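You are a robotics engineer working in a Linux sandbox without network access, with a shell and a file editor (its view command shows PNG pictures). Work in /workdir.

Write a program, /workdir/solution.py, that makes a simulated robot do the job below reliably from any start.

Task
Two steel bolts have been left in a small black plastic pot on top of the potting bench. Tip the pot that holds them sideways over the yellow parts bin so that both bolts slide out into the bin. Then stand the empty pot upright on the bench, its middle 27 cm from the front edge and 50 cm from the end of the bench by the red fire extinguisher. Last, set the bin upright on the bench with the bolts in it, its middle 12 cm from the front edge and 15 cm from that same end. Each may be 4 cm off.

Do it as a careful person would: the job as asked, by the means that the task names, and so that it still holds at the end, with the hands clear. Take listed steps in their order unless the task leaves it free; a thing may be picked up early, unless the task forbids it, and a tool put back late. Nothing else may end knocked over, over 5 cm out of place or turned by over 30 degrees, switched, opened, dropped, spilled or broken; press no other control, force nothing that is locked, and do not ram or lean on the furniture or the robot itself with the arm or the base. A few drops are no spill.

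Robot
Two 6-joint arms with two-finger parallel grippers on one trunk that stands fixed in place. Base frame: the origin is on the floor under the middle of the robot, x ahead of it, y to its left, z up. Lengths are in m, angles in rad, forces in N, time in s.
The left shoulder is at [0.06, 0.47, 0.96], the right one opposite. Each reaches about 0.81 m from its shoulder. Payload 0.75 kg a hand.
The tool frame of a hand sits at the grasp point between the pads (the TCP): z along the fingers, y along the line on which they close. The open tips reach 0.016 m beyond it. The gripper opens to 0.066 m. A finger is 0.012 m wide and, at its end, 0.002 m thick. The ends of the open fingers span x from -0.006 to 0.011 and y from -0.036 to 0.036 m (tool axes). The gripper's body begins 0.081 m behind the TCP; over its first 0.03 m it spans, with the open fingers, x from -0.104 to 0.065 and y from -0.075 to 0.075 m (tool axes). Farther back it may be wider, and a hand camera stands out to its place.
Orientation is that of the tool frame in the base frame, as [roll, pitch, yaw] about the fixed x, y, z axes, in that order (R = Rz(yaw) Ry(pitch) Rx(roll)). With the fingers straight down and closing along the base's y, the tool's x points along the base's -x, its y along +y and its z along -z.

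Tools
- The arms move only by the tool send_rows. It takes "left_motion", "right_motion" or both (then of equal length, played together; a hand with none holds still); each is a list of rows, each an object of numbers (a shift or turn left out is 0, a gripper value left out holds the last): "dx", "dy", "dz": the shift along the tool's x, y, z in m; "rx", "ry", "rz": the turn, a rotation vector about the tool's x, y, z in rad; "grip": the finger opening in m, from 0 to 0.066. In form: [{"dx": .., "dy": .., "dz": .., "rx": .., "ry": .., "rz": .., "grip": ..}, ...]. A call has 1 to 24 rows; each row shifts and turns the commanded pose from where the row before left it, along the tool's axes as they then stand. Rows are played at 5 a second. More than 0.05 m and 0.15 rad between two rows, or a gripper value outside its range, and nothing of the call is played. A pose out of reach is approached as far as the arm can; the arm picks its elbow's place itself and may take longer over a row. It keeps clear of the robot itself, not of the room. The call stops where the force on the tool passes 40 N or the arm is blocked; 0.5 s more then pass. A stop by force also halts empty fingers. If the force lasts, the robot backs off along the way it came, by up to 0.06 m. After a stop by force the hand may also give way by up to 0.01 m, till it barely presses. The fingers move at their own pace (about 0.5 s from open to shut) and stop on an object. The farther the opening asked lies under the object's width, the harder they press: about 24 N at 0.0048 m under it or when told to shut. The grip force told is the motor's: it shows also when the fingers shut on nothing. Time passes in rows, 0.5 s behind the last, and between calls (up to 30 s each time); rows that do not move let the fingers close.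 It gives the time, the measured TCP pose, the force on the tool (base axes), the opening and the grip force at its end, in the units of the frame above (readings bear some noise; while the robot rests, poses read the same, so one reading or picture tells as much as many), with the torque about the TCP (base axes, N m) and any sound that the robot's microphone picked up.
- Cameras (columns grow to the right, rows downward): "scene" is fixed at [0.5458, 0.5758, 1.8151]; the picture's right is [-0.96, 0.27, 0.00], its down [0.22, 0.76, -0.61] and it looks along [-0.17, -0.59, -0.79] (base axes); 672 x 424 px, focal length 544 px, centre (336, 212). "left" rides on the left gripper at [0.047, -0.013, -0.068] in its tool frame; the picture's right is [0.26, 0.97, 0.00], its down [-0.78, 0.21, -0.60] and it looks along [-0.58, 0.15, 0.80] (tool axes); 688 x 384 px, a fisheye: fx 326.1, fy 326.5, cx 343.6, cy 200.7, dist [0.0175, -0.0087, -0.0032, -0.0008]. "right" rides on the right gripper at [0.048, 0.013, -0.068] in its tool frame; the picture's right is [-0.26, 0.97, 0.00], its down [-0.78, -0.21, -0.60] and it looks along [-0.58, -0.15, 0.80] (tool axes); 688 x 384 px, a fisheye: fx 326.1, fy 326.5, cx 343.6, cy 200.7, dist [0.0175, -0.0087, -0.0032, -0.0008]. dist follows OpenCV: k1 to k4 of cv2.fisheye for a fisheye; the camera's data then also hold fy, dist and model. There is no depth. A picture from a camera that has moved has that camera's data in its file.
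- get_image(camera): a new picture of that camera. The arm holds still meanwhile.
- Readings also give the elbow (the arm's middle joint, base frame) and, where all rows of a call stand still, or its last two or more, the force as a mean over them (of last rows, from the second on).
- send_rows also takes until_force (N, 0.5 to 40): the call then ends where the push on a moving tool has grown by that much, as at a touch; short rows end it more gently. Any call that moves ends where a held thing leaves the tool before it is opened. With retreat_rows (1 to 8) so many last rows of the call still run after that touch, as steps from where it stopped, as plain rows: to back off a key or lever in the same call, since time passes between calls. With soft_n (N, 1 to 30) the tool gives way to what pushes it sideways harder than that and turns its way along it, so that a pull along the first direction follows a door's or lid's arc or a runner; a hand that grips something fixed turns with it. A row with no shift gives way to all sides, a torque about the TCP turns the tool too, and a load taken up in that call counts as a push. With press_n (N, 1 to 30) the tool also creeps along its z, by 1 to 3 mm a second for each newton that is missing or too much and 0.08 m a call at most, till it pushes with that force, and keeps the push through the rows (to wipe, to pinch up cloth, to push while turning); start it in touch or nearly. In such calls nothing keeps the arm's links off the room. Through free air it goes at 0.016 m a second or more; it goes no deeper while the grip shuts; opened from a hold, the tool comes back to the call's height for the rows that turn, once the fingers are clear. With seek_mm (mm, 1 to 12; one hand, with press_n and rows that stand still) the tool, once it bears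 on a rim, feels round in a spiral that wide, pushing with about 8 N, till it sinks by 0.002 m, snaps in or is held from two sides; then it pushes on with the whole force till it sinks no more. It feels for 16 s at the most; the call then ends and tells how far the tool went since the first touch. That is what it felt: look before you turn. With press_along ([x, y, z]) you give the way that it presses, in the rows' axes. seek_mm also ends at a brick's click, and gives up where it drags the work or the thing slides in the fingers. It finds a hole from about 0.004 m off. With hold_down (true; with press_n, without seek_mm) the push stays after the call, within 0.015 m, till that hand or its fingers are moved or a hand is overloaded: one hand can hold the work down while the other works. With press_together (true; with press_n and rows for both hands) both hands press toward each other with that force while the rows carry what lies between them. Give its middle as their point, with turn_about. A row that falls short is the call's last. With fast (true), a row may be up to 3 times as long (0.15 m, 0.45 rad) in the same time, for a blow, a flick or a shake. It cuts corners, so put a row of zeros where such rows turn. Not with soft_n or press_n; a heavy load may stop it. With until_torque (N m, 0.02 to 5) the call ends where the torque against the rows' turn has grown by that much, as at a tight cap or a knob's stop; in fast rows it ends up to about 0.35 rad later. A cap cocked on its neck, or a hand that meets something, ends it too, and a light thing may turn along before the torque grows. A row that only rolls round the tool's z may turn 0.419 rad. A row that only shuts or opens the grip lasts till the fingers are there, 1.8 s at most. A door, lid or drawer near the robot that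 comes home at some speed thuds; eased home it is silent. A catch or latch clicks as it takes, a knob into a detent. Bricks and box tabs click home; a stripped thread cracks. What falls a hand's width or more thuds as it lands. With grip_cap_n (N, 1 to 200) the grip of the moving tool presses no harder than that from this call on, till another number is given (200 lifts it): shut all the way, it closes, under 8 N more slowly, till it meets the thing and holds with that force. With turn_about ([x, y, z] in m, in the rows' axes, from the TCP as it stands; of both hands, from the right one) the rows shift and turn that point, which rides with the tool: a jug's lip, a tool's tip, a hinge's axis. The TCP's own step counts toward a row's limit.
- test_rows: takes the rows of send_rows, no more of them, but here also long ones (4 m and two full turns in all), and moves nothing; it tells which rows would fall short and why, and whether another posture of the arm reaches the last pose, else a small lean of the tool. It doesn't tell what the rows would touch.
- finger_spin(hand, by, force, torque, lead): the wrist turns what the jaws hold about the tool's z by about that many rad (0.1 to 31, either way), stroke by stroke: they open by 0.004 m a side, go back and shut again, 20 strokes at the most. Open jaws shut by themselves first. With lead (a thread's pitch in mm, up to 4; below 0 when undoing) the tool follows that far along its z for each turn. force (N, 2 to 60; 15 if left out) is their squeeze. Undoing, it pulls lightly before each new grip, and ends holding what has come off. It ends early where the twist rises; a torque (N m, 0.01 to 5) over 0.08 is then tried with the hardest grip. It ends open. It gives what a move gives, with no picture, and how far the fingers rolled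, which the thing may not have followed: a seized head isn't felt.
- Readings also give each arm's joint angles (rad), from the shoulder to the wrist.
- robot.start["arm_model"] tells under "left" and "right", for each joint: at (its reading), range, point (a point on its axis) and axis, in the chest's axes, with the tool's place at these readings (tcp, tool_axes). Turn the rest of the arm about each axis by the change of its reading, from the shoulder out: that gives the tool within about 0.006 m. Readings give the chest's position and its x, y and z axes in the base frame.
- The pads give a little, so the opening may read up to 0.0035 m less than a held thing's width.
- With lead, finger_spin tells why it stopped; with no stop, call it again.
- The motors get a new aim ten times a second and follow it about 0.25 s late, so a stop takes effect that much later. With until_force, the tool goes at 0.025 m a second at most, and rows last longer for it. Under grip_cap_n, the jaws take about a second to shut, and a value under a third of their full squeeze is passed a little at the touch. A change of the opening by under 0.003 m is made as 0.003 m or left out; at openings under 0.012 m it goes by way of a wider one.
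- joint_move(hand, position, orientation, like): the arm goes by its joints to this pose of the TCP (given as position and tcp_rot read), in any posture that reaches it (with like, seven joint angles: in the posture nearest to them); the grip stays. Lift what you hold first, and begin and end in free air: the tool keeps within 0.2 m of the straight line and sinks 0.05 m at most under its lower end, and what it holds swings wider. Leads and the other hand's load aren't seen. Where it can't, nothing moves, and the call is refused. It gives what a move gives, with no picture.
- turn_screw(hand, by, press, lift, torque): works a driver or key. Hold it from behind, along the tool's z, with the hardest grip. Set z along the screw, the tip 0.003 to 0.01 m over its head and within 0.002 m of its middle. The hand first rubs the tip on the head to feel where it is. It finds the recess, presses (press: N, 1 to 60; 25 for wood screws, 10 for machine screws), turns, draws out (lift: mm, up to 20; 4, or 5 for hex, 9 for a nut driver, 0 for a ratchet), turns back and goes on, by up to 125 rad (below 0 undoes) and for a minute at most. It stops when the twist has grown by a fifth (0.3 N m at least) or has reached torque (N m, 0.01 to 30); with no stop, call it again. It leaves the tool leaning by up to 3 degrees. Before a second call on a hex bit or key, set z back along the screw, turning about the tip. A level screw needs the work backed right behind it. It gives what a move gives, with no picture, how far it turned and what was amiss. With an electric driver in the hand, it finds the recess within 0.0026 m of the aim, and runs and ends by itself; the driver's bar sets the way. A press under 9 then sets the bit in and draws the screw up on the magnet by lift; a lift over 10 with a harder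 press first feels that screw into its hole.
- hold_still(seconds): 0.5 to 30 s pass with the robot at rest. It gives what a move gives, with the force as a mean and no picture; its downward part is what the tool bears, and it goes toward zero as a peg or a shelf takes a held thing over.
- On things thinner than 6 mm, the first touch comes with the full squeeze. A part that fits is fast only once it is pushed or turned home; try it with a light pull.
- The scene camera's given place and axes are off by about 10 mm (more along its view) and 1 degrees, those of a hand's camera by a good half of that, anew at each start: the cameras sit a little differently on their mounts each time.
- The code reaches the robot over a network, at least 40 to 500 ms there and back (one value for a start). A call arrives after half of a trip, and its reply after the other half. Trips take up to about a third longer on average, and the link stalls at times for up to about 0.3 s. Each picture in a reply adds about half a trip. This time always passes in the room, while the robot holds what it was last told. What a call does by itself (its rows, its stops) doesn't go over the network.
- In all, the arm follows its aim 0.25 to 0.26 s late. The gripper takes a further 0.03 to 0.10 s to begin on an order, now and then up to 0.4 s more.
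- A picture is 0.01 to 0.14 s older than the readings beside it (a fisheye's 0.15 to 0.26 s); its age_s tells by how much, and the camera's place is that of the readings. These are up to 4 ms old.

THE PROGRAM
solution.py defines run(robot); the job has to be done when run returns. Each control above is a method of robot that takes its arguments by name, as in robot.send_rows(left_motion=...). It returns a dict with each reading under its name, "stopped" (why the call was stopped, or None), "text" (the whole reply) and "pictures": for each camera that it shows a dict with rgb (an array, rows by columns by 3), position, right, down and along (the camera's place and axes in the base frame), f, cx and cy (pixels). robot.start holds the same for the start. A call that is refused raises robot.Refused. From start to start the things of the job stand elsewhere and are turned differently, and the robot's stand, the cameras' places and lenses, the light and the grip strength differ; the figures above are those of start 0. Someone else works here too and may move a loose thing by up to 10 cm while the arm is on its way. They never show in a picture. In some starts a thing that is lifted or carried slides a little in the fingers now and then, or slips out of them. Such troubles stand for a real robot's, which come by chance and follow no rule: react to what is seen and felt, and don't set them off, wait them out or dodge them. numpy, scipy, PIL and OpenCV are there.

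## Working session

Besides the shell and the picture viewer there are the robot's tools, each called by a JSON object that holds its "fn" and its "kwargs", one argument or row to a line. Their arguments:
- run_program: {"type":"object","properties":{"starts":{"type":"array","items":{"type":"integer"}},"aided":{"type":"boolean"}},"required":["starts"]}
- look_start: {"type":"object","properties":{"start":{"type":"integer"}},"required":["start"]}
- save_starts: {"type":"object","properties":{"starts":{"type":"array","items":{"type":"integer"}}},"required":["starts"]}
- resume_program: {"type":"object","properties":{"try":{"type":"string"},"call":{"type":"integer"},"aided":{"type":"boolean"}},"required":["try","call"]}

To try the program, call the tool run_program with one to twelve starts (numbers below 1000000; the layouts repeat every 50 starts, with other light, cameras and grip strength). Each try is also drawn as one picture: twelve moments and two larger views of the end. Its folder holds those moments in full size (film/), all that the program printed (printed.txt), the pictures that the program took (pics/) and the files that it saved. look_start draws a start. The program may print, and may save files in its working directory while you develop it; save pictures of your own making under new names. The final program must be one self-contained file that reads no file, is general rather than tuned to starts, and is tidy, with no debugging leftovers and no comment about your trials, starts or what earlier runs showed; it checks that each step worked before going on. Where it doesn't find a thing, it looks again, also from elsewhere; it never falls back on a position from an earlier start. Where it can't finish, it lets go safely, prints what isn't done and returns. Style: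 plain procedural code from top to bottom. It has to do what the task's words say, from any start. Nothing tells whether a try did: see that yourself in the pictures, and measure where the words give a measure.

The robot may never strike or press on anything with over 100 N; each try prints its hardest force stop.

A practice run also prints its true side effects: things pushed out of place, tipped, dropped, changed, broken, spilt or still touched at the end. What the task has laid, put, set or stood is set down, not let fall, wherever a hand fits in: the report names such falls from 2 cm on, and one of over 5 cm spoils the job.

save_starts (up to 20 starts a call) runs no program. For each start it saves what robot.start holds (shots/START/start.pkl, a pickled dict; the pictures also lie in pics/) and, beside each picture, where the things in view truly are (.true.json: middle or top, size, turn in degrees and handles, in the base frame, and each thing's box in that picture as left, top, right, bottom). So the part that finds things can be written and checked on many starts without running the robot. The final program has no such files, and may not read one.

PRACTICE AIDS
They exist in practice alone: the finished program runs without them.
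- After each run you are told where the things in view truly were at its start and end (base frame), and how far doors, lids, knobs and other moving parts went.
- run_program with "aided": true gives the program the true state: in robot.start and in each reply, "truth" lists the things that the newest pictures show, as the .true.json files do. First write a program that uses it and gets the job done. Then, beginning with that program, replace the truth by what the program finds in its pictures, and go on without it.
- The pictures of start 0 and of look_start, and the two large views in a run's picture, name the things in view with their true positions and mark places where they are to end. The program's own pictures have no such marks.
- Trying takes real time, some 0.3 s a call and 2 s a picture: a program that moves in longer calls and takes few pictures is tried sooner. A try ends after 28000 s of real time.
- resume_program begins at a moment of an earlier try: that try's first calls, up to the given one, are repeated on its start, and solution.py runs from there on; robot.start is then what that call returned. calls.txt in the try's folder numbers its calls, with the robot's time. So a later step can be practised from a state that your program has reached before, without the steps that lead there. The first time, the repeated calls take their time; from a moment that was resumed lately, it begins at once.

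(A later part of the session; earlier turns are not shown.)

{"fn": "run_program", "kwargs": {
  "starts": [1010,1005,1012,1013,1014,1015,1016,1017,1018,1019,1020,1021],
  "aided": true
}}

```text
start 1010: the program ran to its end; ended at 155 s after 90 calls; force stops 0; side effects: none; picture: runs/022_start1010/film.png
truly, at the start (base frame, m): nursery pot middle [0.462, 0.203, 0.926], turned 0.0 degrees; parts bin middle [0.497, -0.034, 0.917], turned -180.0 degrees; medium hex bolt middle [0.461, 0.206, 0.893], turned 26.0 degrees; medium hex bolt middle [0.466, 0.211, 0.902], turned -24.0 degrees; potting bench top top [0.68, 0.72, 0.88], turned 0.0 degrees; measuring jug middle [0.49, 0.6, 0.952], turned -90.0 degrees; funnel middle [0.65, 0.44, 0.942], turned 0.0 degrees; clay pot middle [0.48, 0.8, 0.927], turned 0.0 degrees
truly, at the end (base frame, m): nursery pot middle [0.639, 0.15, 0.927], turned 20.0 degrees; parts bin middle [0.484, -0.19, 0.917], turned 177.0 degrees; medium hex bolt middle [0.524, -0.141, 0.892], turned 73.0 degrees; medium hex bolt middle [0.494, -0.124, 0.89], turned 27.0 degrees; potting bench top top [0.68, 0.72, 0.88], turned 0.0 degrees; measuring jug middle [0.49, 0.6, 0.952], turned -90.0 degrees; funnel middle [0.65, 0.44, 0.942], turned 0.0 degrees; clay pot middle [0.48, 0.8, 0.927], turned 0.0 degrees
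Done: both bolts are in the bin, and the pot and the bin stand at their places
corner [ 0.36 -0.35] tips 1 bolts {'bin': 2, 'pot': 0}

start 1005: the program ran to its end; ended at 136 s after 94 calls; force stops 0; side effects: none; picture: runs/022_start1005/film.png
truly, at the start (base frame, m): nursery pot middle [0.488, 0.253, 0.926], turned 0.0 degrees; parts bin middle [0.468, 0.035, 0.917], turned 14.0 degrees; medium hex bolt middle [0.487, 0.256, 0.893], turned 26.0 degrees; medium hex bolt middle [0.492, 0.261, 0.902], turned -24.0 degrees; measuring jug middle [0.44, 0.65, 0.952], turned -90.0 degrees; funnel middle [0.6, 0.49, 0.942], turned 0.0 degrees
truly, at the end (base frame, m): nursery pot middle [0.598, 0.202, 0.927], turned 11.0 degrees; parts bin middle [0.443, -0.147, 0.917], turned 11.0 degrees; medium hex bolt middle [0.471, -0.137, 0.89], turned 124.0 degrees; medium hex bolt middle [0.411, -0.077, 0.889], turned 175.0 degrees
Done: both bolts are in the bin, and the pot and the bin stand at their places
corner [ 0.322 -0.293] tips 1 bolts {'bin': 2, 'pot': 0}

start 1012: the program ran to its end; ended at 164 s after 90 calls; force stops 0; side effects: none; picture: runs/022_start1012/film.png
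truly, at the start (base frame, m): nursery pot middle [0.377, 0.153, 0.926], turned 0.0 degrees; parts bin middle [0.4, -0.032, 0.917], turned 10.0 degrees; medium hex bolt middle [0.376, 0.156, 0.893], turned 26.0 degrees; medium hex bolt middle [0.381, 0.161, 0.902], turned -24.0 degrees; potting bench top top [0.58, 0.67, 0.88], turned 0.0 degrees; measuring jug middle [0.39, 0.55, 0.952], turned -90.0 degrees; funnel middle [0.55, 0.39, 0.942], turned 0.0 degrees; clay pot middle [0.38, 0.75, 0.927], turned 0.0 degrees; plant food cap middle [0.67, 0.53, 1.038], turned -90.0 degrees; plant food bottle middle [0.67, 0.53, 0.955], turned -90.0 degrees
truly, at the end (base frame, m): nursery pot middle [0.541, 0.105, 0.927], turned 2.0 degrees; parts bin middle [0.397, -0.248, 0.917], turned 7.0 degrees; medium hex bolt middle [0.402, -0.306, 0.892], turned 107.0 degrees; medium hex bolt middle [0.368, -0.253, 0.889], turned 124.0 degrees
Done: both bolts are in the bin, and the pot and the bin stand at their places
corner [ 0.274 -0.403] tips 1 bolts {'bin': 2, 'pot': 0}

start 1013: the program ran to its end; ended at 196 s after 97 calls; force stops 0; side effects: none; picture: runs/022_start1013/film.png
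truly, at the start (base frame, m): nursery pot middle [0.419, 0.253, 0.926], turned 0.0 degrees; parts bin middle [0.415, 0.049, 0.917], turned 49.0 degrees; medium hex bolt middle [0.418, 0.256, 0.893], turned 26.0 degrees; medium hex bolt middle [0.423, 0.261, 0.902], turned -24.0 degrees
truly, at the end (base frame, m): nursery pot middle [0.597, 0.205, 0.927], turned 20.0 degrees; parts bin middle [0.448, -0.147, 0.917], turned 19.0 degrees; medium hex bolt middle [0.433, -0.075, 0.892], turned 38.0 degrees; medium hex bolt middle [0.472, -0.086, 0.89], turned -68.0 degrees; measuring jug middle [0.44, 0.65, 0.952], turned -90.0 degrees
Done: both bolts are in the bin, and the pot and the bin stand at their places
corner [ 0.319 -0.304] tips 1 bolts {'bin': 2, 'pot': 0}

start 1014: the program ran to its end; ended at 211 s after 106 calls; force stops 0; side effects: none; picture: runs/022_start1014/film.png
truly, at the start (base frame, m): nursery pot middle [0.462, 0.205, 0.926], turned 0.0 degrees; parts bin middle [0.433, 0.045, 0.917], turned -75.0 degrees; medium hex bolt middle [0.461, 0.208, 0.893], turned 26.0 degrees; medium hex bolt middle [0.466, 0.213, 0.902], turned -24.0 degrees; potting bench top top [0.63, 0.67, 0.88], turned 0.0 degrees; measuring jug middle [0.44, 0.55, 0.952], turned -90.0 degrees; clay pot middle [0.43, 0.75, 0.927], turned 0.0 degrees; funnel middle [0.6, 0.39, 0.942], turned 0.0 degrees; plant food cap middle [0.72, 0.53, 1.038], turned -90.0 degrees
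truly, at the end (base frame, m): nursery pot middle [0.588, 0.089, 0.927], turned -13.0 degrees; parts bin middle [0.449, -0.26, 0.917], turned -107.0 degrees; medium hex bolt middle [0.415, -0.271, 0.889], turned -31.0 degrees; medium hex bolt middle [0.389, -0.285, 0.892], turned -13.0 degrees; funnel middle [0.6, 0.39, 0.942], turned 0.0 degrees
Setback: the bin isn't where it was
Done: both bolts are in the bin, and the pot and the bin stand at their places
corner [ 0.315 -0.42 ] tips 1 bolts {'bin': 2, 'pot': 0}

start 1015: the program ran to its end; ended at 210 s after 94 calls; force stops 0; side effects: none; picture: runs/022_start1015/film.png
truly, at the start (base frame, m): nursery pot middle [0.512, 0.093, 0.926], turned 0.0 degrees; parts bin middle [0.516, -0.093, 0.917], turned 152.0 degrees; medium hex bolt middle [0.511, 0.096, 0.893], turned 26.0 degrees; medium hex bolt middle [0.516, 0.101, 0.902], turned -24.0 degrees; potting bench top top [0.68, 0.67, 0.88], turned 0.0 degrees; measuring jug middle [0.49, 0.55, 0.952], turned -90.0 degrees; clay pot middle [0.48, 0.75, 0.927], turned 0.0 degrees; funnel middle [0.65, 0.39, 0.942], turned 0.0 degrees
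truly, at the end (base frame, m): nursery pot middle [0.643, 0.099, 0.927], turned -1.0 degrees; parts bin middle [0.49, -0.239, 0.917], turned 154.0 degrees; medium hex bolt middle [0.463, -0.289, 0.892], turned -108.0 degrees; medium hex bolt middle [0.479, -0.223, 0.89], turned -128.0 degrees
Done: both bolts are in the bin, and the pot and the bin stand at their places
corner [ 0.372 -0.392] tips 1 bolts {'bin': 2, 'pot': 0}

start 1016: the program ran to its end; ended at 141 s after 90 calls; force stops 0; side effects: none; picture: runs/022_start1016/film.png
truly, at the start (base frame, m): nursery pot middle [0.459, 0.253, 0.926], turned 0.0 degrees; parts bin middle [0.488, 0.074, 0.917], turned 27.0 degrees; medium hex bolt middle [0.458, 0.256, 0.893], turned 26.0 degrees; medium hex bolt middle [0.463, 0.261, 0.902], turned -24.0 degrees; potting bench top top [0.68, 0.77, 0.88], turned 0.0 degrees
truly, at the end (base frame, m): nursery pot middle [0.636, 0.202, 0.927], turned 3.0 degrees; parts bin middle [0.487, -0.155, 0.917], turned 9.0 degrees; medium hex bolt middle [0.478, -0.208, 0.892], turned -85.0 degrees; medium hex bolt middle [0.513, -0.202, 0.89], turned -175.0 degrees; measuring jug middle [0.49, 0.65, 0.952], turned -90.0 degrees; funnel middle [0.65, 0.49, 0.942], turned 0.0 degrees
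Done: both bolts are in the bin, and the pot and the bin stand at their places
corner [ 0.363 -0.304] tips 1 bolts {'bin': 2, 'pot': 0}

start 1017: the program ran to its end; ended at 191 s after 95 calls; force stops 0; side effects: none; picture: runs/022_start1017/film.png
truly, at the start (base frame, m): nursery pot middle [0.412, 0.202, 0.926], turned 0.0 degrees; parts bin middle [0.409, -0.018, 0.917], turned -89.0 degrees; medium hex bolt middle [0.411, 0.205, 0.893], turned 26.0 degrees; medium hex bolt middle [0.416, 0.21, 0.902], turned -24.0 degrees; measuring jug middle [0.39, 0.65, 0.952], turned -90.0 degrees; funnel middle [0.55, 0.49, 0.942], turned 0.0 degrees; plant food cap middle [0.67, 0.63, 1.038], turned -90.0 degrees
truly, at the end (base frame, m): nursery pot middle [0.548, 0.202, 0.927], turned 6.0 degrees; parts bin middle [0.39, -0.141, 0.917], turned -88.0 degrees; medium hex bolt middle [0.339, -0.124, 0.895], turned 0.0 degrees; medium hex bolt middle [0.325, -0.118, 0.892], turned -131.0 degrees; funnel middle [0.55, 0.49, 0.942], turned 0.0 degrees
Done: both bolts are in the bin, and the pot and the bin stand at their places
corner [ 0.263 -0.299] tips 1 bolts {'bin': 2, 'pot': 0}

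start 1018: the program ran to its end; ended at 156 s after 86 calls; force stops 0; side effects: none; picture: runs/022_start1018/film.png
truly, at the start (base frame, m): nursery pot middle [0.462, 0.295, 0.926], turned 0.0 degrees; parts bin middle [0.461, 0.086, 0.917], turned -164.0 degrees; medium hex bolt middle [0.461, 0.298, 0.893], turned 26.0 degrees; medium hex bolt middle [0.466, 0.303, 0.902], turned -24.0 degrees
truly, at the end (base frame, m): nursery pot middle [0.592, 0.195, 0.927], turned -16.0 degrees; parts bin middle [0.439, -0.15, 0.917], turned -165.0 degrees; medium hex bolt middle [0.409, -0.167, 0.889], turned 130.0 degrees; medium hex bolt middle [0.448, -0.192, 0.889], turned 49.0 degrees; measuring jug middle [0.44, 0.65, 0.952], turned -90.0 degrees; funnel middle [0.6, 0.49, 0.942], turned 0.0 degrees
Done: both bolts are in the bin, and the pot and the bin stand at their places
corner [ 0.318 -0.307] tips 1 bolts {'bin': 2, 'pot': 0}

start 1019: the program ran to its end; ended at 237 s after 123 calls; force stops 0; side effects: none; picture: runs/022_start1019/film.png
truly, at the start (base frame, m): nursery pot middle [0.412, 0.201, 0.926], turned 0.0 degrees; parts bin middle [0.395, 0.025, 0.917], turned 139.0 degrees; medium hex bolt middle [0.411, 0.204, 0.893], turned 26.0 degrees; medium hex bolt middle [0.416, 0.209, 0.902], turned -24.0 degrees; potting bench top top [0.58, 0.67, 0.88], turned 0.0 degrees; measuring jug middle [0.39, 0.55, 0.952], turned -90.0 degrees; funnel middle [0.55, 0.39, 0.942], turned 0.0 degrees; clay pot middle [0.38, 0.75, 0.927], turned 0.0 degrees; plant food cap middle [0.67, 0.53, 1.038], turned -90.0 degrees; plant food bottle middle [0.67, 0.53, 0.955], turned -90.0 degrees
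truly, at the end (base frame, m): nursery pot middle [0.55, 0.096, 0.927], turned -8.0 degrees; parts bin middle [0.394, -0.255, 0.917], turned 91.0 degrees; medium hex bolt middle [0.324, -0.235, 0.89], turned -77.0 degrees; medium hex bolt middle [0.336, -0.279, 0.892], turned -47.0 degrees; measuring jug middle [0.39, 0.55, 0.952], turned -90.0 degrees; funnel middle [0.55, 0.39, 0.942], turned 0.0 degrees
Done: both bolts are in the bin, and the pot and the bin stand at their places
corner [ 0.271 -0.401] tips 1 bolts {'bin': 2, 'pot': 0}

start 1020: the program ran to its end; ended at 220 s after 105 calls; force stops 0; side effects: none; picture: runs/022_start1020/film.png
truly, at the start (base frame, m): nursery pot middle [0.347, 0.203, 0.926], turned 0.0 degrees; parts bin middle [0.374, 0.042, 0.917], turned -87.0 degrees; medium hex bolt middle [0.346, 0.206, 0.893], turned 26.0 degrees; medium hex bolt middle [0.351, 0.211, 0.902], turned -24.0 degrees; potting bench top top [0.58, 0.72, 0.88], turned 0.0 degrees; measuring jug middle [0.39, 0.6, 0.952], turned -90.0 degrees; funnel middle [0.55, 0.44, 0.942], turned 0.0 degrees; plant food cap middle [0.67, 0.58, 1.038], turned -90.0 degrees; clay pot middle [0.38, 0.8, 0.927], turned 0.0 degrees; plant food bottle middle [0.67, 0.58, 0.955], turned -90.0 degrees
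truly, at the end (base frame, m): nursery pot middle [0.545, 0.138, 0.927], turned 0.0 degrees; parts bin middle [0.385, -0.214, 0.917], turned -87.0 degrees; medium hex bolt middle [0.342, -0.214, 0.892], turned 118.0 degrees; medium hex bolt middle [0.312, -0.21, 0.89], turned 95.0 degrees; funnel middle [0.55, 0.44, 0.942], turned 0.0 degrees
Done: both bolts are in the bin, and the pot and the bin stand at their places
corner [ 0.265 -0.365] tips 1 bolts {'bin': 2, 'pot': 0}

start 1021: the program ran to its end; ended at 205 s after 117 calls; force stops 0; side effects: none; picture: runs/022_start1021/film.png
truly, at the start (base frame, m): nursery pot middle [0.37, 0.203, 0.926], turned 0.0 degrees; parts bin middle [0.354, -0.056, 0.917], turned 176.0 degrees; medium hex bolt middle [0.369, 0.206, 0.893], turned 26.0 degrees; medium hex bolt middle [0.374, 0.211, 0.902], turned -24.0 degrees; potting bench top top [0.58, 0.72, 0.88], turned 0.0 degrees; measuring jug middle [0.39, 0.6, 0.952], turned -90.0 degrees; funnel middle [0.55, 0.44, 0.942], turned 0.0 degrees; plant food cap middle [0.67, 0.58, 1.038], turned -90.0 degrees; clay pot middle [0.38, 0.8, 0.927], turned 0.0 degrees; plant food bottle middle [0.67, 0.58, 0.955], turned -90.0 degrees
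truly, at the end (base frame, m): nursery pot middle [0.533, 0.145, 0.927], turned -15.0 degrees; parts bin middle [0.39, -0.187, 0.917], turned 174.0 degrees; medium hex bolt middle [0.417, -0.13, 0.89], turned -68.0 degrees; medium hex bolt middle [0.351, -0.143, 0.889], turned -104.0 degrees; potting bench top top [0.58, 0.72, 0.88], turned 0.0 degrees; measuring jug middle [0.39, 0.6, 0.952], turned -90.0 degrees; funnel middle [0.55, 0.44, 0.942], turned 0.0 degrees; plant food cap middle [0.67, 0.58, 1.038], turned -90.0 degrees; plant food bottle middle [0.67, 0.58, 0.955], turned -90.0 degrees
Setback: the pot doesn't sit well in the fingers
Done: both bolts are in the bin, and the pot and the bin stand at their places
corner [ 0.27  -0.355] tips 1 bolts {'bin': 2, 'pot': 0}
```

```bash
cd /workdir; ls; ls dev; wc -l dev/p*.py; ls -d tries/* 2>/dev/null | tail -30
```

```text
dev
pics
runs
shots
solution.py
start0
summ.py
aided.py
bf.py
bh.py
bs.py
build.sh
cb.py
cl.py
cnt.py
collar.py
cs.py
data.py
dbg.py
ds.py
ev.py
exp1.py
exp2.py
gv.py
hb.py
hv.py
kin.py
lv.py
mc.py
mont.py
ol.py
p0_head.py
p1_see.py
p2_plan.py
p3_main.py
pd.py
rect.py
rect2.py
rect3.py
sg.py
sh.py
study.py
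study2.py
sv.py
t1.py
t10.py
t2.py
t3.py
t4.py
t5.py
t6.py
t7.py
t8.py
t9.py
tall.py
tplan.py
tr.py
tsee.py
wb.py
wd.py
x.py
z.py
  323 dev/p0_head.py
  250 dev/p1_see.py
  182 dev/p2_plan.py
  386 dev/p3_main.py
   17 dev/pd.py
 1158 total
```

```bash
cd /workdir; cat dev/p0_head.py; cat dev/build.sh; cat dev/dbg.py
```

```text
"""Tip two bolts out of a pot into a parts bin, then stand pot and bin at their places on the bench."""
import itertools

import cv2
import numpy as np
from scipy.optimize import least_squares
from scipy.spatial.transform import Rotation

TIP = "tip both bolts from the pot into the bin"
STAND = "stand the pot at its place"
SET = "set the bin at its place"

# Places, measured from the bench's front edge and from its end by the fire extinguisher.
POT_PLACE = np.array([0.27, 0.50])
BIN_PLACE = np.array([0.12, 0.15])

# The bench, the length of it that is left free for the job, and its colour in a balanced picture.
BENCH_HEIGHT = 0.88
SLAB_THICKNESS = 0.035
FREE_LENGTH = 0.74
WOOD = np.array([160.0, 133.0, 104.0])

# The parts of the base frame's floor plan that are searched for the things and for the bench's corner.
SEARCH_AREA = ((0.25, -0.42), (0.75, 0.55))
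CORNER_AREA = ((0.17, -0.53), (0.47, -0.17))

# Outlines are rounded rectangles: half of the straight width, half of the straight length, corner radius.
# Those under the rim come with their depths. The pinch is how far under the rim the wall is gripped.
POT = {"name": "pot", "height": 0.093, "rim": (0.0, 0.0, 0.050), "taper": 0.10, "pinch": 0.011,
       "body": (((0.0, 0.0, 0.0485), 0.025), ((0.0, 0.0, 0.032), 0.093))}
BIN = {"name": "bin", "height": 0.075, "rim": (0.043, 0.078, 0.0125), "taper": 0.0, "pinch": 0.018,
       "body": (((0.043, 0.078, 0.012), 0.035), ((0.043, 0.078, 0.0115), 0.075))}

# The outline of an open fingertip as its hand's camera sees it, in tool axes.
FINGERTIP = np.array([[0.0110, 0.0384, 0.001], [0.0075, 0.033, 0.016],
                      [-0.0022, 0.033, 0.016], [-0.0049, 0.033, 0.001]])

HANDS = ("left", "right")
OPEN = 0.066
LOOK_HEIGHT = 0.29
HOVER = 0.12
CARRY_HEIGHT = 0.105
BIN_LIFT = 0.025
EDGE_MARGIN = 0.055  # how far from the bench's edges the bin's middle has to be for the bolts to fall into it
POUR_LEAD = 0.022
POUR_CLEARANCE = 0.03
HEADROOM = 0.05  # added to an aim near the bin, since the arm can hang well below its aim
UP = np.array([0.0, 0.0, 1.0])
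COMPASS = np.radians(np.arange(0, 360, 15))


class Setback(Exception):
    """A step went wrong and has to be begun again."""


class Unfinished(Exception):
    """The job can't be carried on."""


# ---------------------------------------------------------------- geometry

def turn(axis, angle):
    """Rotation matrices about the x, y or z axis."""
    angle = np.asarray(angle, float)
    i, j = {"x": (1, 2), "y": (2, 0), "z": (0, 1)}[axis]
    matrix = np.zeros(angle.shape + (3, 3))
    matrix[..., 3 - i - j, 3 - i - j] = 1.0
    matrix[..., i, i] = matrix[..., j, j] = np.cos(angle)
    matrix[..., j, i] = np.sin(angle)
    matrix[..., i, j] = -np.sin(angle)
    return matrix


def pose(rotation, position):
    rotation, position = np.asarray(rotation, float), np.asarray(position, float)
    frame = np.zeros(np.broadcast_shapes(rotation.shape[:-2], position.shape[:-1]) + (4, 4))
    frame[..., :3, :3] = rotation
    frame[..., :3, 3] = position
    frame[..., 3, 3] = 1.0
    return frame


def shifted(frame, offset):
    return pose(frame[..., :3, :3], frame[..., :3, 3] + offset)


def raised(frame, height):
    return shifted(frame, np.multiply.outer(height, UP))


def carried(frame, points):
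    """Points given in a frame, or in each of many frames, in base coordinates."""
    return points @ np.swapaxes(frame[..., :3, :3], -1, -2) + frame[..., None, :3, 3]


def bearing(vector):
    return np.arctan2(vector[..., 1], vector[..., 0])


def level(angle):
    """Horizontal unit vectors with these bearings."""
    return np.stack([np.cos(angle), np.sin(angle), np.zeros_like(angle)], -1)


def wrapped(angle):
    return (angle + np.pi) % (2 * np.pi) - np.pi


def outline(size, height):
    """Points round a rounded rectangle, and the outward normal at each."""
    half_width, half_length, radius = size
    normals = level(np.arange(12 if half_length else 48) * np.pi / (6 if half_length else 24))
    points = np.sign(normals.round(6)) * [half_width, half_length, 0.0] + radius * normals
    if half_length:
        for index, count in ((0, 6), (3, 3), (6, 6), (9, 3)):
            along = np.cross(UP, normals[index]) * [half_width, half_length, 0.0]
            steps = np.delete(np.linspace(-1, 1, 2 * count + 1), count)
            points = np.vstack([points, points[index] + np.outer(steps, along)])
            normals = np.vstack([normals, np.tile(normals[index], (len(steps), 1))])
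    return points + height * UP, normals


def body_points(shape):
    """Points on a thing, in its own frame, whose origin is the middle of its rim."""
    return np.vstack([outline(size, -depth)[0][::2] for size, depth in ((shape["rim"], 0.0),) + shape["body"]])


def finger_points(opening):
    return np.array([[0.002, side * (opening / 2 + thickness), z] for side in (1, -1)
                     for thickness, z in ((0.002, 0.016), (0.013, -0.01), (0.026, -0.04), (0.04, -0.07))])


def palm_points():
    """Points on the gripper's rails, its two camera housings and the wrist."""
    boxes = (((-0.025, 0.025), (-0.075, -0.04, 0.04, 0.075), (-0.081, -0.105)),
             ((-0.108, -0.08, -0.05), (-0.023, 0.023), (-0.081, -0.125)),
             ((0.065,), (-0.023, 0.023), (-0.06, -0.085)),
             ((-0.035, 0.035), (-0.035, 0.035), (-0.16, -0.23)))
    return np.array([point for box in boxes for point in itertools.product(*box)])


def side_distance(shape, frame, points):
    """How far points lie outside a standing thing's rim, seen from above."""
    half_width, half_length, radius = shape["rim"]
    beyond = np.abs((points - frame[:3, 3]) @ frame[:3, :2]) - [half_width, half_length]
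    return np.linalg.norm(np.maximum(beyond, 0), axis=-1) + np.minimum(beyond.max(-1), 0) - radius


def gap(shape, frame, points):
    """The least distance between points and a standing thing, taken as solid."""
    return np.maximum(side_distance(shape, frame, points), points[..., 2] - frame[2, 3]).min()


def standing(shape, place, yaw):
    return pose(turn("z", yaw), [place[0], place[1], BENCH_HEIGHT + shape["height"]])


# ---------------------------------------------------------------- the arms

def arm_geometry(start, hand):
    """Link lengths and joint limits of an arm, whose last three axes meet in one point."""
    model = start["arm_model"][hand]
    points, angles = np.array(model["point"]), model["at"]
    sense = np.sign(model["axis"][0][2])
    upper = points[3] - points[1]
    return {"shoulder": points[1] + start["chest position"], "sense": sense,
            "upper": np.linalg.norm(upper),
            "crook": np.arctan2(upper @ level(sense * angles[0]), upper[2]) - angles[1],
            "fore": np.linalg.norm(points[5] - points[3]),
            "palm": np.linalg.norm(model["tcp"] - points[5]),
            "limits": np.delete(model["range"], 2, axis=0)}


def forward(arm, joints):
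    """Tool poses for joint angles."""
    q = np.moveaxis(joints, -1, 0)
    swing = turn("z", arm["sense"] * q[0])
    upper = swing @ turn("y", q[1] + arm["crook"])
    fore = swing @ turn("y", q[1] + q[2])
    tool = fore @ turn("z", arm["sense"] * q[3]) @ turn("y", q[4]) @ turn("z", arm["sense"] * q[5])
    return pose(tool, arm["shoulder"] + arm["upper"] * upper[..., 2] + arm["fore"] * fore[..., 2]
                + arm["palm"] * tool[..., 2])


def inverse(arm, frames):
    """Joint angles for tool poses, with the elbow up and the wrist unflipped, and the reach left over."""
    a, b = arm["upper"], arm["fore"]
    wrist = frames[..., :3, 3] - arm["palm"] * frames[..., :3, 2] - arm["shoulder"]
    span = np.linalg.norm(wrist, axis=-1)
    line = np.arccos(wrist[..., 2] / span)
    upper = line - np.arccos(np.clip((a * a + span * span - b * b) / (2 * a * span), -1, 1)) - arm["crook"]
    fore = line + np.arccos(np.clip((b * b + span * span - a * a) / (2 * b * span), -1, 1))
    rest = np.swapaxes(turn("z", bearing(wrist)) @ turn("y", fore), -1, -2) @ frames[..., :3, :3]
    joints = [arm["sense"] * bearing(wrist), upper, fore - upper,
              arm["sense"] * np.arctan2(rest[..., 1, 2], rest[..., 0, 2]),
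              np.arccos(np.clip(rest[..., 2, 2], -1, 1)),
              arm["sense"] * np.arctan2(rest[..., 2, 1], -rest[..., 2, 0])]
    return np.stack(joints, -1), a + b - span


def ease(arm, path):
    """How well an arm can follow poses: its distance (rad) from joint ends, a straight wrist and full stretch."""
    joints, spare = inverse(arm, path)
    joints = np.unwrap(joints, axis=0)
    ends = np.minimum(joints - arm["limits"][:, 0], arm["limits"][:, 1] - joints).min()
    return min(ends, joints[:, 4].min() - 0.15, 15 * spare.min())


def drawn_in(arm, frames):
    """Tool poses, shifted level toward the shoulder where they would stretch the arm too far."""
    wrist = frames[..., :3, 3] - arm["palm"] * frames[..., :3, 2] - arm["shoulder"]
    reach = np.sqrt(np.maximum((arm["upper"] + arm["fore"] - 0.011) ** 2 - wrist[..., 2] ** 2, 0))
    excess = np.maximum(np.linalg.norm(wrist[..., :2], axis=-1) - reach, 0)
    return shifted(frames, -excess[..., None] * level(bearing(wrist)))


def feasible(arm, path):
    """The nearest path that keeps within the arm's reach and short of its joints' ends."""
    joints = np.unwrap(inverse(arm, drawn_in(arm, path))[0], axis=0)
    return forward(arm, np.clip(joints, arm["limits"][:, 0] + 0.04, arm["limits"][:, 1] - 0.04))


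def joint_path(arm, begin, end, count=40):
    """Tool poses on the way between two poses when all joints turn evenly."""
    return forward(arm, np.linspace(*inverse(arm, drawn_in(arm, np.stack([begin, end])))[0], count))


# ---------------------------------------------------------------- moving

def measured(job, hand):
    reading = job["reading"]
    return pose(Rotation.from_euler("xyz", reading[hand + "_tcp_rot"]).as_matrix(), reading[hand + "_position"])


def resampled(path, stride, twist):
    """Evenly paced poses along a path, at most a stride (m) and a twist (rad) apart."""
    turns = Rotation.from_matrix(np.swapaxes(path[:-1, :3, :3], 1, 2) @ path[1:, :3, :3])
    shifts = np.diff(path[:, :3, 3], axis=0)
    rows = np.maximum(np.linalg.norm(shifts, axis=1) / stride, turns.magnitude() / twist) + 1e-6
    marks = np.concatenate([[0.0], np.cumsum(rows)])
    at = np.interp(np.linspace(0, marks[-1], int(np.ceil(marks[-1])) + 1), marks, np.arange(len(path)))
    index = np.minimum(at.astype(int), len(path) - 2)
    part = (at - index)[:, None]
    return pose(path[index, :3, :3] @ Rotation.from_rotvec(part * turns.as_rotvec()[index]).as_matrix(),
                path[index, :3, 3] + part * shifts[index])


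def follow(job, hand, path, stride=0.04, twist=0.13, grip=None):
    """Lead the commanded pose along a path."""
    path = np.concatenate([job["aim"][hand][None], np.reshape(path, (-1, 4, 4))])
    path[1:] = feasible(job["arms"][hand], path)[1:]
    path = resampled(path, stride, twist)
    steps = np.linalg.inv(path[:-1]) @ path[1:]
    values = np.hstack([steps[:, :3, 3], Rotation.from_matrix(steps[:, :3, :3]).as_rotvec()])
    rows = [dict(zip(("dx", "dy", "dz", "rx", "ry", "rz"), row)) for row in values.tolist()]
    if grip is not None:
        rows[0]["grip"] = grip
    for first in range(0, len(rows), 24):
        reply = job["reading"] = job["robot"].send_rows(**{hand + "_motion": rows[first:first + 24]})
        if reply["stopped"] or "out of reach" in reply["text"]:
            job["aim"][hand] = measured(job, hand)
            raise Setback(reply["stopped"] or f"the {hand} arm fell short of its path")
    job["aim"][hand] = path[-1]
    if job["load"] and job["load"]["hand"] == hand and not pinching(job, hand):
        raise Setback(f"the {job['load']['shape']['name']} has slipped from the fingers")


def pinching(job, hand):
    return 0.001 < job["reading"][hand + "_gripper_width"] < 0.025


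def set_grip(job, hand, opening):
    follow(job, hand, job["aim"][hand], grip=opening)


def rise(job, hand, height, **options):
    """Draw the hand straight up to a height above the bench, unless it is there already."""
    lack = BENCH_HEIGHT + height - job["aim"][hand][2, 3]
    if lack > 0.001:
        follow(job, hand, raised(job["aim"][hand], lack), **options)


def travel(job, hand, target):
    """Take the open hand to a pose above the things, without dipping on the way."""
    rise(job, hand, 0.17)
    path = joint_path(job["arms"][hand], job["aim"][hand], target)
    path[:, 2, 3] = np.maximum(path[:, 2, 3], min(path[0, 2, 3], target[2, 3]))
    follow(job, hand, path[1:], grip=OPEN)


def park(job, hands):
    """Take hands to their resting poses in front of the shoulders, out of the cameras' and each other's way.

    Rows are relative, so a hand that doesn't arrive is sent there by its joints, which resets its commanded pose.
    """
    for hand in hands:
        home = pose(turn("y", np.pi), job["arms"][hand]["shoulder"] + [0.24, 0.0, 0.2])
        if np.abs(job["aim"][hand] - home).max() > 0.03:
            travel(job, hand, home)
            miss = np.abs(measured(job, hand) - home)
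            if miss[:3, 3].max() > 0.02 or miss[:3, :3].max() > 0.06:
                job["reading"] = job["robot"].joint_move(hand=hand, position=home[:3, 3].tolist(),
                                                         orientation=[np.pi, 0.0, np.pi],
                                                         like=job["reading"][hand + "_joint angles"])


def call_up(job, hand, target):
    park(job, [other for other in HANDS if other != hand])
    travel(job, hand, target)


def home_in(job, hand, target, tolerance, rounds=2):
    """Make up for the arm's sag and friction by aiming past the target. Gives the aim's offset from the target."""
    target = drawn_in(job["arms"][hand], target)
    for _ in range(rounds):
        miss = target[:3, 3] - measured(job, hand)[:3, 3]
        aim = shifted(job["aim"][hand], miss)
        if np.linalg.norm(miss) < tolerance or np.linalg.norm(aim[:3, 3] - target[:3, 3]) > 0.05:
            break
        follow(job, hand, aim, stride=0.01)
    return job["aim"][hand][:3, 3] - target[:3, 3]


cd /workdir/dev; cat p0_head.py p1_see.py p2_plan.py p3_main.py $1 > ../solution.py; python -c "exec(open('/workdir/solution.py').read())"


# ================= development wrapper =================
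import pickle as _pk, sys as _sys, traceback as _tb
_real_run = run
_JOB = {}
_real_snap = snap
def snap(job, camera):
    p = _real_snap(job, camera); _JOB['job'] = job; e = job['robot'].log[-1]
    e['job'] = {k: _pk.loads(_pk.dumps(job[k])) for k in ('mount', 'lens', 'corner', 'pot', 'bin', 'load', 'view', 'bolts') if k in job}
    return p
class _Spy:
    def __init__(s, robot):
        s._r = robot; s.start = robot.start; s.Refused = robot.Refused; s.log = []; s.last = robot.start; s.n = 0; s.seen = {}
        s.note('start', {}, robot.start)
    def note(s, name, kw, r):
        if 'clock' in r: s.last = r
        stack = [f.name for f in _tb.extract_stack()[:-2] if f.filename.endswith('solution.py')][2:]
        e = dict(n=s.n, name=name, stack=stack, kw={k: (len(v) if isinstance(v, list) and k.endswith('motion') else v) for k, v in kw.items()},
                 reading={k: v for k, v in s.last.items() if k not in ('pictures', 'truth', 'arm_model')}, truth=r.get('truth'), pictures={})
        if 'job' in _JOB: e['aim'] = dict(_JOB['job']['aim'])
        for c, p in r.get('pictures', {}).items():
            e['pictures'][c] = dict(p, rgb=cv2.imencode('.png', p['rgb'])[1])
        s.log.append(e); s.n += 1
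        if name != 'get_image':
            odd = r.get('stopped') or (r.get('heard') if 'tip_pot' not in stack else None)
            if odd: print(f'  [{s.n-1} t={s.last["clock"]}]', '>'.join(stack[-4:]), odd[:70])
    def __getattr__(s, name):
        def call(**kw):
            r = getattr(s._r, name)(**kw); s.note(name, kw, r); return r
        return call
def run(robot):
    np.set_printoptions(precision=3, suppress=True, linewidth=200)
    spy = _Spy(robot)
    try: _real_run(spy)
    finally:
        _pk.dump(spy.log, open('log.pkl', 'wb')); j = _JOB['job']
        print('corner', j.get('corner'), 'tips', j['tips'], 'bolts', j['bolts'])
```

```bash
cd /workdir; cat dev/p1_see.py
```

```text
# ---------------------------------------------------------------- seeing

def project(picture, points):
    """Pixel columns and rows of points in a picture."""
    rays = points - picture["position"]
    x, y, z = (rays @ picture[axis] for axis in ("right", "down", "along"))
    if picture.get("model") == "fisheye":
        aside = np.maximum(np.hypot(x, y), 1e-9)
        angle = np.minimum(np.arctan2(aside, z), 1.5)
        scale = angle * (1 + sum(k * angle ** (2 * n + 2) for n, k in enumerate(picture["dist"]))) / aside
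    else:
        scale = 1 / np.maximum(z, 1e-6)
    return picture["cx"] + picture["f"] * scale * x, picture["cy"] + picture.get("fy", picture["f"]) * scale * y


def sample(picture, layer, points):
    """Values of an image layer at points; not a number where a point is out of view."""
    columns, rows = project(picture, points)
    height, width = layer.shape[:2]
    seen = (columns > 1) & (columns < width - 2) & (rows > 1) & (rows < height - 2)
    if picture.get("model") == "fisheye":
        seen &= np.hypot(columns - picture["cx"], rows - picture["cy"]) < 1.04 * picture["f"]
    flat = [np.float32(np.where(seen, axis, 0)).reshape(-1, axis.shape[-1]) for axis in (columns, rows)]
    values = np.concatenate([cv2.remap(layer, flat[0][i:i + 30000], flat[1][i:i + 30000], cv2.INTER_LINEAR)
                             for i in range(0, len(flat[0]), 30000)]).reshape(seen.shape + layer.shape[2:])
    values[~seen] = np.nan
    return values


def ramp(values, low, high):
    return np.float32(np.clip((values - low) / (high - low), 0, 1))


def bench_colour(picture, rgb):
    """The colour of the bare bench top in a picture: the commonest of the warm, lit colours there, yellow aside."""
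    x, y = np.meshgrid(np.arange(0.3, 0.7, 0.008), np.arange(-0.35, 0.5, 0.008))
    top = sample(picture, rgb, np.stack([x, y, np.full_like(x, BENCH_HEIGHT)], -1)).reshape(-1, 3)
    top = top[(top[:, 0] > top[:, 2] + 3) & (top[:, 2] > 0.45 * top[:, 1])]
    if len(top) < 20:
        return WOOD
    top = top[top[:, 0] > 0.6 * np.percentile(top[:, 0], 80)]
    warmth = 1 - top[:, 2] / top[:, 0]
    return np.median(top[warmth > np.percentile(warmth, 65) - 0.07], axis=0)


def colour_layers(picture):
    """The picture, balanced by the bench's colour, and how much each pixel looks like the pot and like the bin."""
    rgb = cv2.GaussianBlur(np.float32(picture["rgb"]), (0, 0), 0.7)
    rgb = np.float32(rgb * WOOD / bench_colour(picture, rgb))
    red, green, blue = np.moveaxis(rgb, -1, 0)
    return {"rgb": rgb, "pot": ramp(red + 0.5 * (red - blue), 128, 64) * ramp((blue - red) / (blue + 20), 0.42, 0.28),
            "bin": ramp((np.minimum(red, green) - blue) / (np.maximum(red, green) + 12), 0.30, 0.47)}


def camera_pose(picture):
    return pose(np.stack([picture[axis] for axis in ("right", "down", "along")], 1), picture["position"])


def mounting_error(picture):
    """How clearly the open fingertips show, and how far they say the camera sits from its given place (tool axes)."""
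    tool = picture["tool"]
    light = np.log(cv2.GaussianBlur(np.float32(picture["rgb"]).max(axis=-1), (0, 0), 1.0) + 10)
    edge = np.vstack([np.linspace(a, b, 6, endpoint=False) for a, b in zip(FINGERTIP, FINGERTIP[1:])])
    rings = [np.vstack([edge + step, (edge + step) * [1, -1, 1]]) for step in np.outer([1, -1], [0.001, -0.001, 0])]
    shifts = np.array(list(itertools.product(np.linspace(-0.016, 0.016, 33), repeat=3)))
    outside, inside = (sample(picture, light, carried(tool, ring) - (shifts @ tool[:3, :3].T)[:, None])
                       for ring in rings)
    scores = np.nan_to_num(np.clip(outside - inside, -0.6, 0.6)).mean(-1)
    return scores.max(), shifts[scores >= scores.max() - 0.018].mean(0)


def snap(job, camera):
    """A new picture with its colour layers. A hand's camera is placed by the clearest sight of its fingertips."""
    picture = dict(job["robot"].get_image(camera=camera)["pictures"][camera])
    if camera in HANDS:
        picture["tool"] = camera_pose(picture) @ np.linalg.inv(job["lens"][camera])
        if job["mount"][camera][0] < 0.55 and job["reading"][camera + "_gripper_width"] > OPEN - 0.002:
            job["mount"][camera] = max(job["mount"][camera], mounting_error(picture), key=lambda error: error[0])
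        picture["position"] = picture["position"] + picture["tool"][:3, :3] @ job["mount"][camera][1]
    picture.update(colour_layers(picture))
    return picture


def silhouette(shape, frames, eye):
    """A thing's outline as seen from an eye, laid into the plane of its rim: points and normals in its frame."""
    points, normals = outline(shape["rim"], 0.0)
    eye = (eye - frames[..., :3, 3])[..., None, :] @ frames[..., :3, :3]
    for size, depth in shape["body"]:
        ring = eye + (outline(size, -depth)[0] - eye) * eye[..., 2:] / (eye[..., 2:] + depth)
        points = np.where(((ring - points) * normals).sum(-1, keepdims=True) > 0, ring, points)
    return points, normals


def match(picture, shape, frames, margin=0.005):
    """How well a thing fits the picture in each of these poses, from -1 to 1."""
    points, normals = silhouette(shape, frames, picture["position"])
    inside, outside, core = (sample(picture, picture[shape["name"]], carried(frames, ring))
                             for ring in (points - margin * normals, points + margin * normals, 0.6 * points))
    belied = 1 - np.stack([inside, core])
    if shape is BIN:
        belied = belied * (1 - np.stack([sample(picture, picture["pot"], carried(frames, ring))
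                                         for ring in (points - margin * normals, 0.6 * points)]))
    return np.nan_to_num(inside * (1 - outside)).mean(-1) - np.nan_to_num(belied).mean(-1).mean(0)


def edge_points(picture, shape, frame, reach):
    """The thing's edges in the picture within reach of its outline: their indices and their places."""
    points, normals = silhouette(shape, frame, picture["position"])
    steps = np.linspace(-1.5 * reach, 1.5 * reach, 37)
    lines = points[:, None] + steps[:, None] * normals[:, None]
    profile = sample(picture, picture[shape["name"]], carried(frame, lines.reshape(-1, 3)).reshape(lines.shape))
    sums = np.cumsum(np.pad(profile, ((0, 0), (1, 0))), axis=1)
    inner, outer = (sums[:, 6:31] - sums[:, :25]) / 6, (sums[:, 13:] - sums[:, 7:32]) / 6
    drop = np.nan_to_num(inner - outer)
    best = np.argmax(drop * (1 - 0.3 * np.abs(steps[6:31]) / reach), axis=1)
    places = points + steps[6 + best, None] * normals
    good = drop[np.arange(len(best)), best] > 0.4
    if shape is BIN:
        good &= np.nan_to_num(sample(picture, picture["pot"], carried(frame, places + 0.003 * normals))) < 0.7
    return np.flatnonzero(good), carried(frame, places[good])


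def varied(frame, change):
    """A pose shifted by change[:3] and turned by change[3:], both in its own axes."""
    return frame @ pose(Rotation.from_rotvec(change[3:]).as_matrix(), change[:3])


def edge_misfit(shape, frame, eye, index, places):
    points, normals = silhouette(shape, frame, eye)
    local = (np.vstack([eye, places]) - frame[:3, 3]) @ frame[:3, :3]
    rays = local[1:] - local[0]
    hits = local[0] - rays * local[0, 2] / np.minimum(rays[:, 2:], -1e-6)
    return ((hits - points[index]) * normals[index]).sum(1)


def fit(picture, shape, guess, leeway, reaches=(0.012, 0.008, 0.005, 0.005)):
    """Fit a thing's pose to its edges, within a leeway of shifts and turns. Also gives the share of edge found."""
    eye = picture["position"]
    noise = max(0.0006, 0.0012 * np.linalg.norm(guess[:3, 3] - eye))
    change = np.zeros(6)
    for reach in reaches:
        index, places = edge_points(picture, shape, varied(guess, change * leeway), reach)
        if len(index) < 8:
            return guess, 0.0

        def misfit(trial):
            errors = edge_misfit(shape, varied(guess, trial * leeway), eye, index, places) / noise
            return np.concatenate([np.sign(errors) * np.sqrt(2 * np.log1p(errors ** 2 / 2)), trial])

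        change = least_squares(misfit, change, diff_step=1e-3, max_nfev=20).x
    frame = varied(guess, change * leeway)
    agreeing = np.abs(edge_misfit(shape, frame, eye, index, places)) < 2.5 * noise
    return frame, agreeing.sum() / len(outline(shape["rim"], 0.0)[0])


def refine(picture, shape, guess):
    """An upright thing's pose fitted to the picture from a guess, and how well it agrees, up to 1."""
    height, lean = (0.008, 0.04) if picture.get("model") == "fisheye" else (0.0, 0.0)
    frame, share = fit(picture, shape, guess, np.array([0.02, 0.02, height, lean, lean, 0.0 if shape is POT else 0.2]))
    return frame, min(share, 0.1 + match(picture, shape, frame))


def detect(picture, shape, low, high, drops=(0.0,)):
    """Search between two corners for an upright thing on the bench, which may seem lower by one of the drops."""
    step = 0.006 if shape is POT else 0.009
    x, y = np.meshgrid(np.arange(low[0], high[0], step), np.arange(low[1], high[1], step))
    yaws = np.radians([0] if shape is POT else np.arange(0, 180, 7.5))
    core = 0.45 * outline(shape["rim"], 0.0)[0][::4]
    results = [(None, 0.0)]
    for drop in drops:
        middles = np.stack([x, y, np.full_like(x, BENCH_HEIGHT + shape["height"] - drop)], -1).reshape(-1, 3)
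        filled = np.nan_to_num(sample(picture, picture[shape["name"]], middles[:, None] + core)).mean(1)
        frames = pose(turn("z", yaws)[:, None], middles[filled > (0.6 if shape is POT else 0.2)]).reshape(-1, 4, 4)
        if len(frames):
            results.append(refine(picture, shape, frames[np.argmax(match(picture, shape, frames))]))
    return max(results, key=lambda result: result[1])


def find_again(picture, shape, old):
    """A thing's pose at or near where it was last seen, and how well it agrees with the picture."""
    drop = BENCH_HEIGHT + shape["height"] - old[2, 3]
    return max(refine(picture, shape, old), detect(picture, shape, old[:2, 3] - 0.05, old[:2, 3] + 0.05, [drop]),
               key=lambda result: result[1])


def find_corner(picture, low, high):
    """Search between two places for the bench's front right corner. Gives it, and the share of its edges seen."""
    tint = np.diff(np.log((picture["rgb"] + 8) / (WOOD + 8)), axis=-1)
    top = ramp(np.linalg.norm(tint, axis=-1), 0.2, 0.08) * (1 - picture["pot"])
    x, y = np.meshgrid(np.arange(low[0], high[0], 0.004), np.arange(low[1], high[1], 0.004))
    corners = np.stack([x, y, np.full_like(x, BENCH_HEIGHT)], -1).reshape(-1, 3)
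    frames = pose(turn("z", np.radians(np.arange(-6, 7, 2)))[:, None], corners).reshape(-1, 4, 4)
    scores = []
    for axis, across in enumerate(np.eye(3)[:2]):
        edge = carried(frames, np.outer(np.linspace(0.012, 0.13, 12), np.eye(3)[1 - axis]))
        # From outside, the boundary that shows is the lower edge of the slab.
        edge[..., 2] -= SLAB_THICKNESS * (picture["position"][axis] < edge[..., axis])
        inside, outside = (sample(picture, top, edge + side * 0.005 * across) for side in (1, -1))
        scores.append(np.nan_to_num(inside * (1 - outside)).mean(-1))
    scores = np.sqrt(np.maximum(scores[0] * scores[1], 0))
    places = frames[:, :2, 3]
    best = (scores >= 0.9 * scores.max()) & (np.linalg.norm(places - places[np.argmax(scores)], axis=1) < 0.015)
    return places[best].mean(0), scores.max()


def find_held_pot(picture, hold):
    """Where the pot sits in the fingers, which it may have swung or slid in. Gives the hold and the share seen."""
    expected, grip = picture["tool"] @ np.linalg.inv(hold), hold[:3, 3]
    guesses = []
    for swing, rock, slide in itertools.product(np.radians([-20, -10, 0, 10, 20]), np.radians([-12, 0, 12]),
                                                (0.006, 0.0, -0.006, -0.012)):
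        rotation = turn("y", swing) @ turn("x", rock)
        guesses.append(expected @ pose(rotation, grip - rotation @ (grip - slide * UP)))
    best = np.argsort(-match(picture, POT, np.array(guesses)))[:5]
    leeway = np.array([0.004, 0.006, 0.006, 0.1, 0.1, 0.0])
    fits = [fit(picture, POT, guess, leeway) for guess in [expected] + [guesses[index] for index in best]]
    frame, share = max(fits, key=lambda result: result[1] - 0.25 * np.linalg.norm((result[0] - expected)[:3, 2]))
    return np.linalg.inv(frame) @ picture["tool"], share


def stroke(image, middle, half, width, value):
    """Paint a thick line that runs to both sides of its middle."""
    return cv2.line(image, np.int32(np.round(middle - half)), np.int32(np.round(middle + half)), value, width)


def count_bolts(picture, shape, frame):
    """How many bolts, two at most, show from above as pale bars on the floor of the pot or the bin."""
    x, y = np.meshgrid(np.arange(-0.07, 0.07, 0.001), np.arange(-0.105, 0.105, 0.001))
    floor = carried(frame, np.stack([x, y, np.full_like(x, 0.012 - shape["height"])], -1))
    eye = picture["position"]
    mouth = eye + (floor - eye) * (eye[2] - frame[2, 3]) / (eye[2] - floor[..., 2:])
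    inside = (side_distance(shape, frame, mouth) < -0.008) & (side_distance(shape, frame, floor) < -0.002)
    red, _, blue = np.moveaxis(np.nan_to_num(sample(picture, picture["rgb"], floor)), -1, 0)
    pale = blue / WOOD[0]
    if shape is BIN:
        fingers = cv2.dilate(cv2.erode(picture["pot"] * (1 - picture["bin"]), np.ones((9, 9))), np.ones((21, 21)))
        inside &= sample(picture, fingers, floor) < 0.3
        pale = blue / (red + 20)
    steel = inside * ramp(cv2.morphologyEx(np.float32(pale), cv2.MORPH_TOPHAT, np.ones((13, 13))), 0.06, 0.14)
    ways = level(np.arange(12) * np.pi / 12)[:, :2]
    bars = [stroke(np.zeros((45, 45), np.float32), [22, 22], 18 * way, 3, 1.0) for way in ways]
    for count in range(2):
        cover = np.stack([cv2.filter2D(steel, -1, bar / bar.sum()) for bar in bars])
        if cover.max() < 0.42:
            return count
        index, row, column = np.unravel_index(np.argmax(cover), cover.shape)
        stroke(steel, [column, row], 28 * ways[index], 15, 0.0)
    return 2
```

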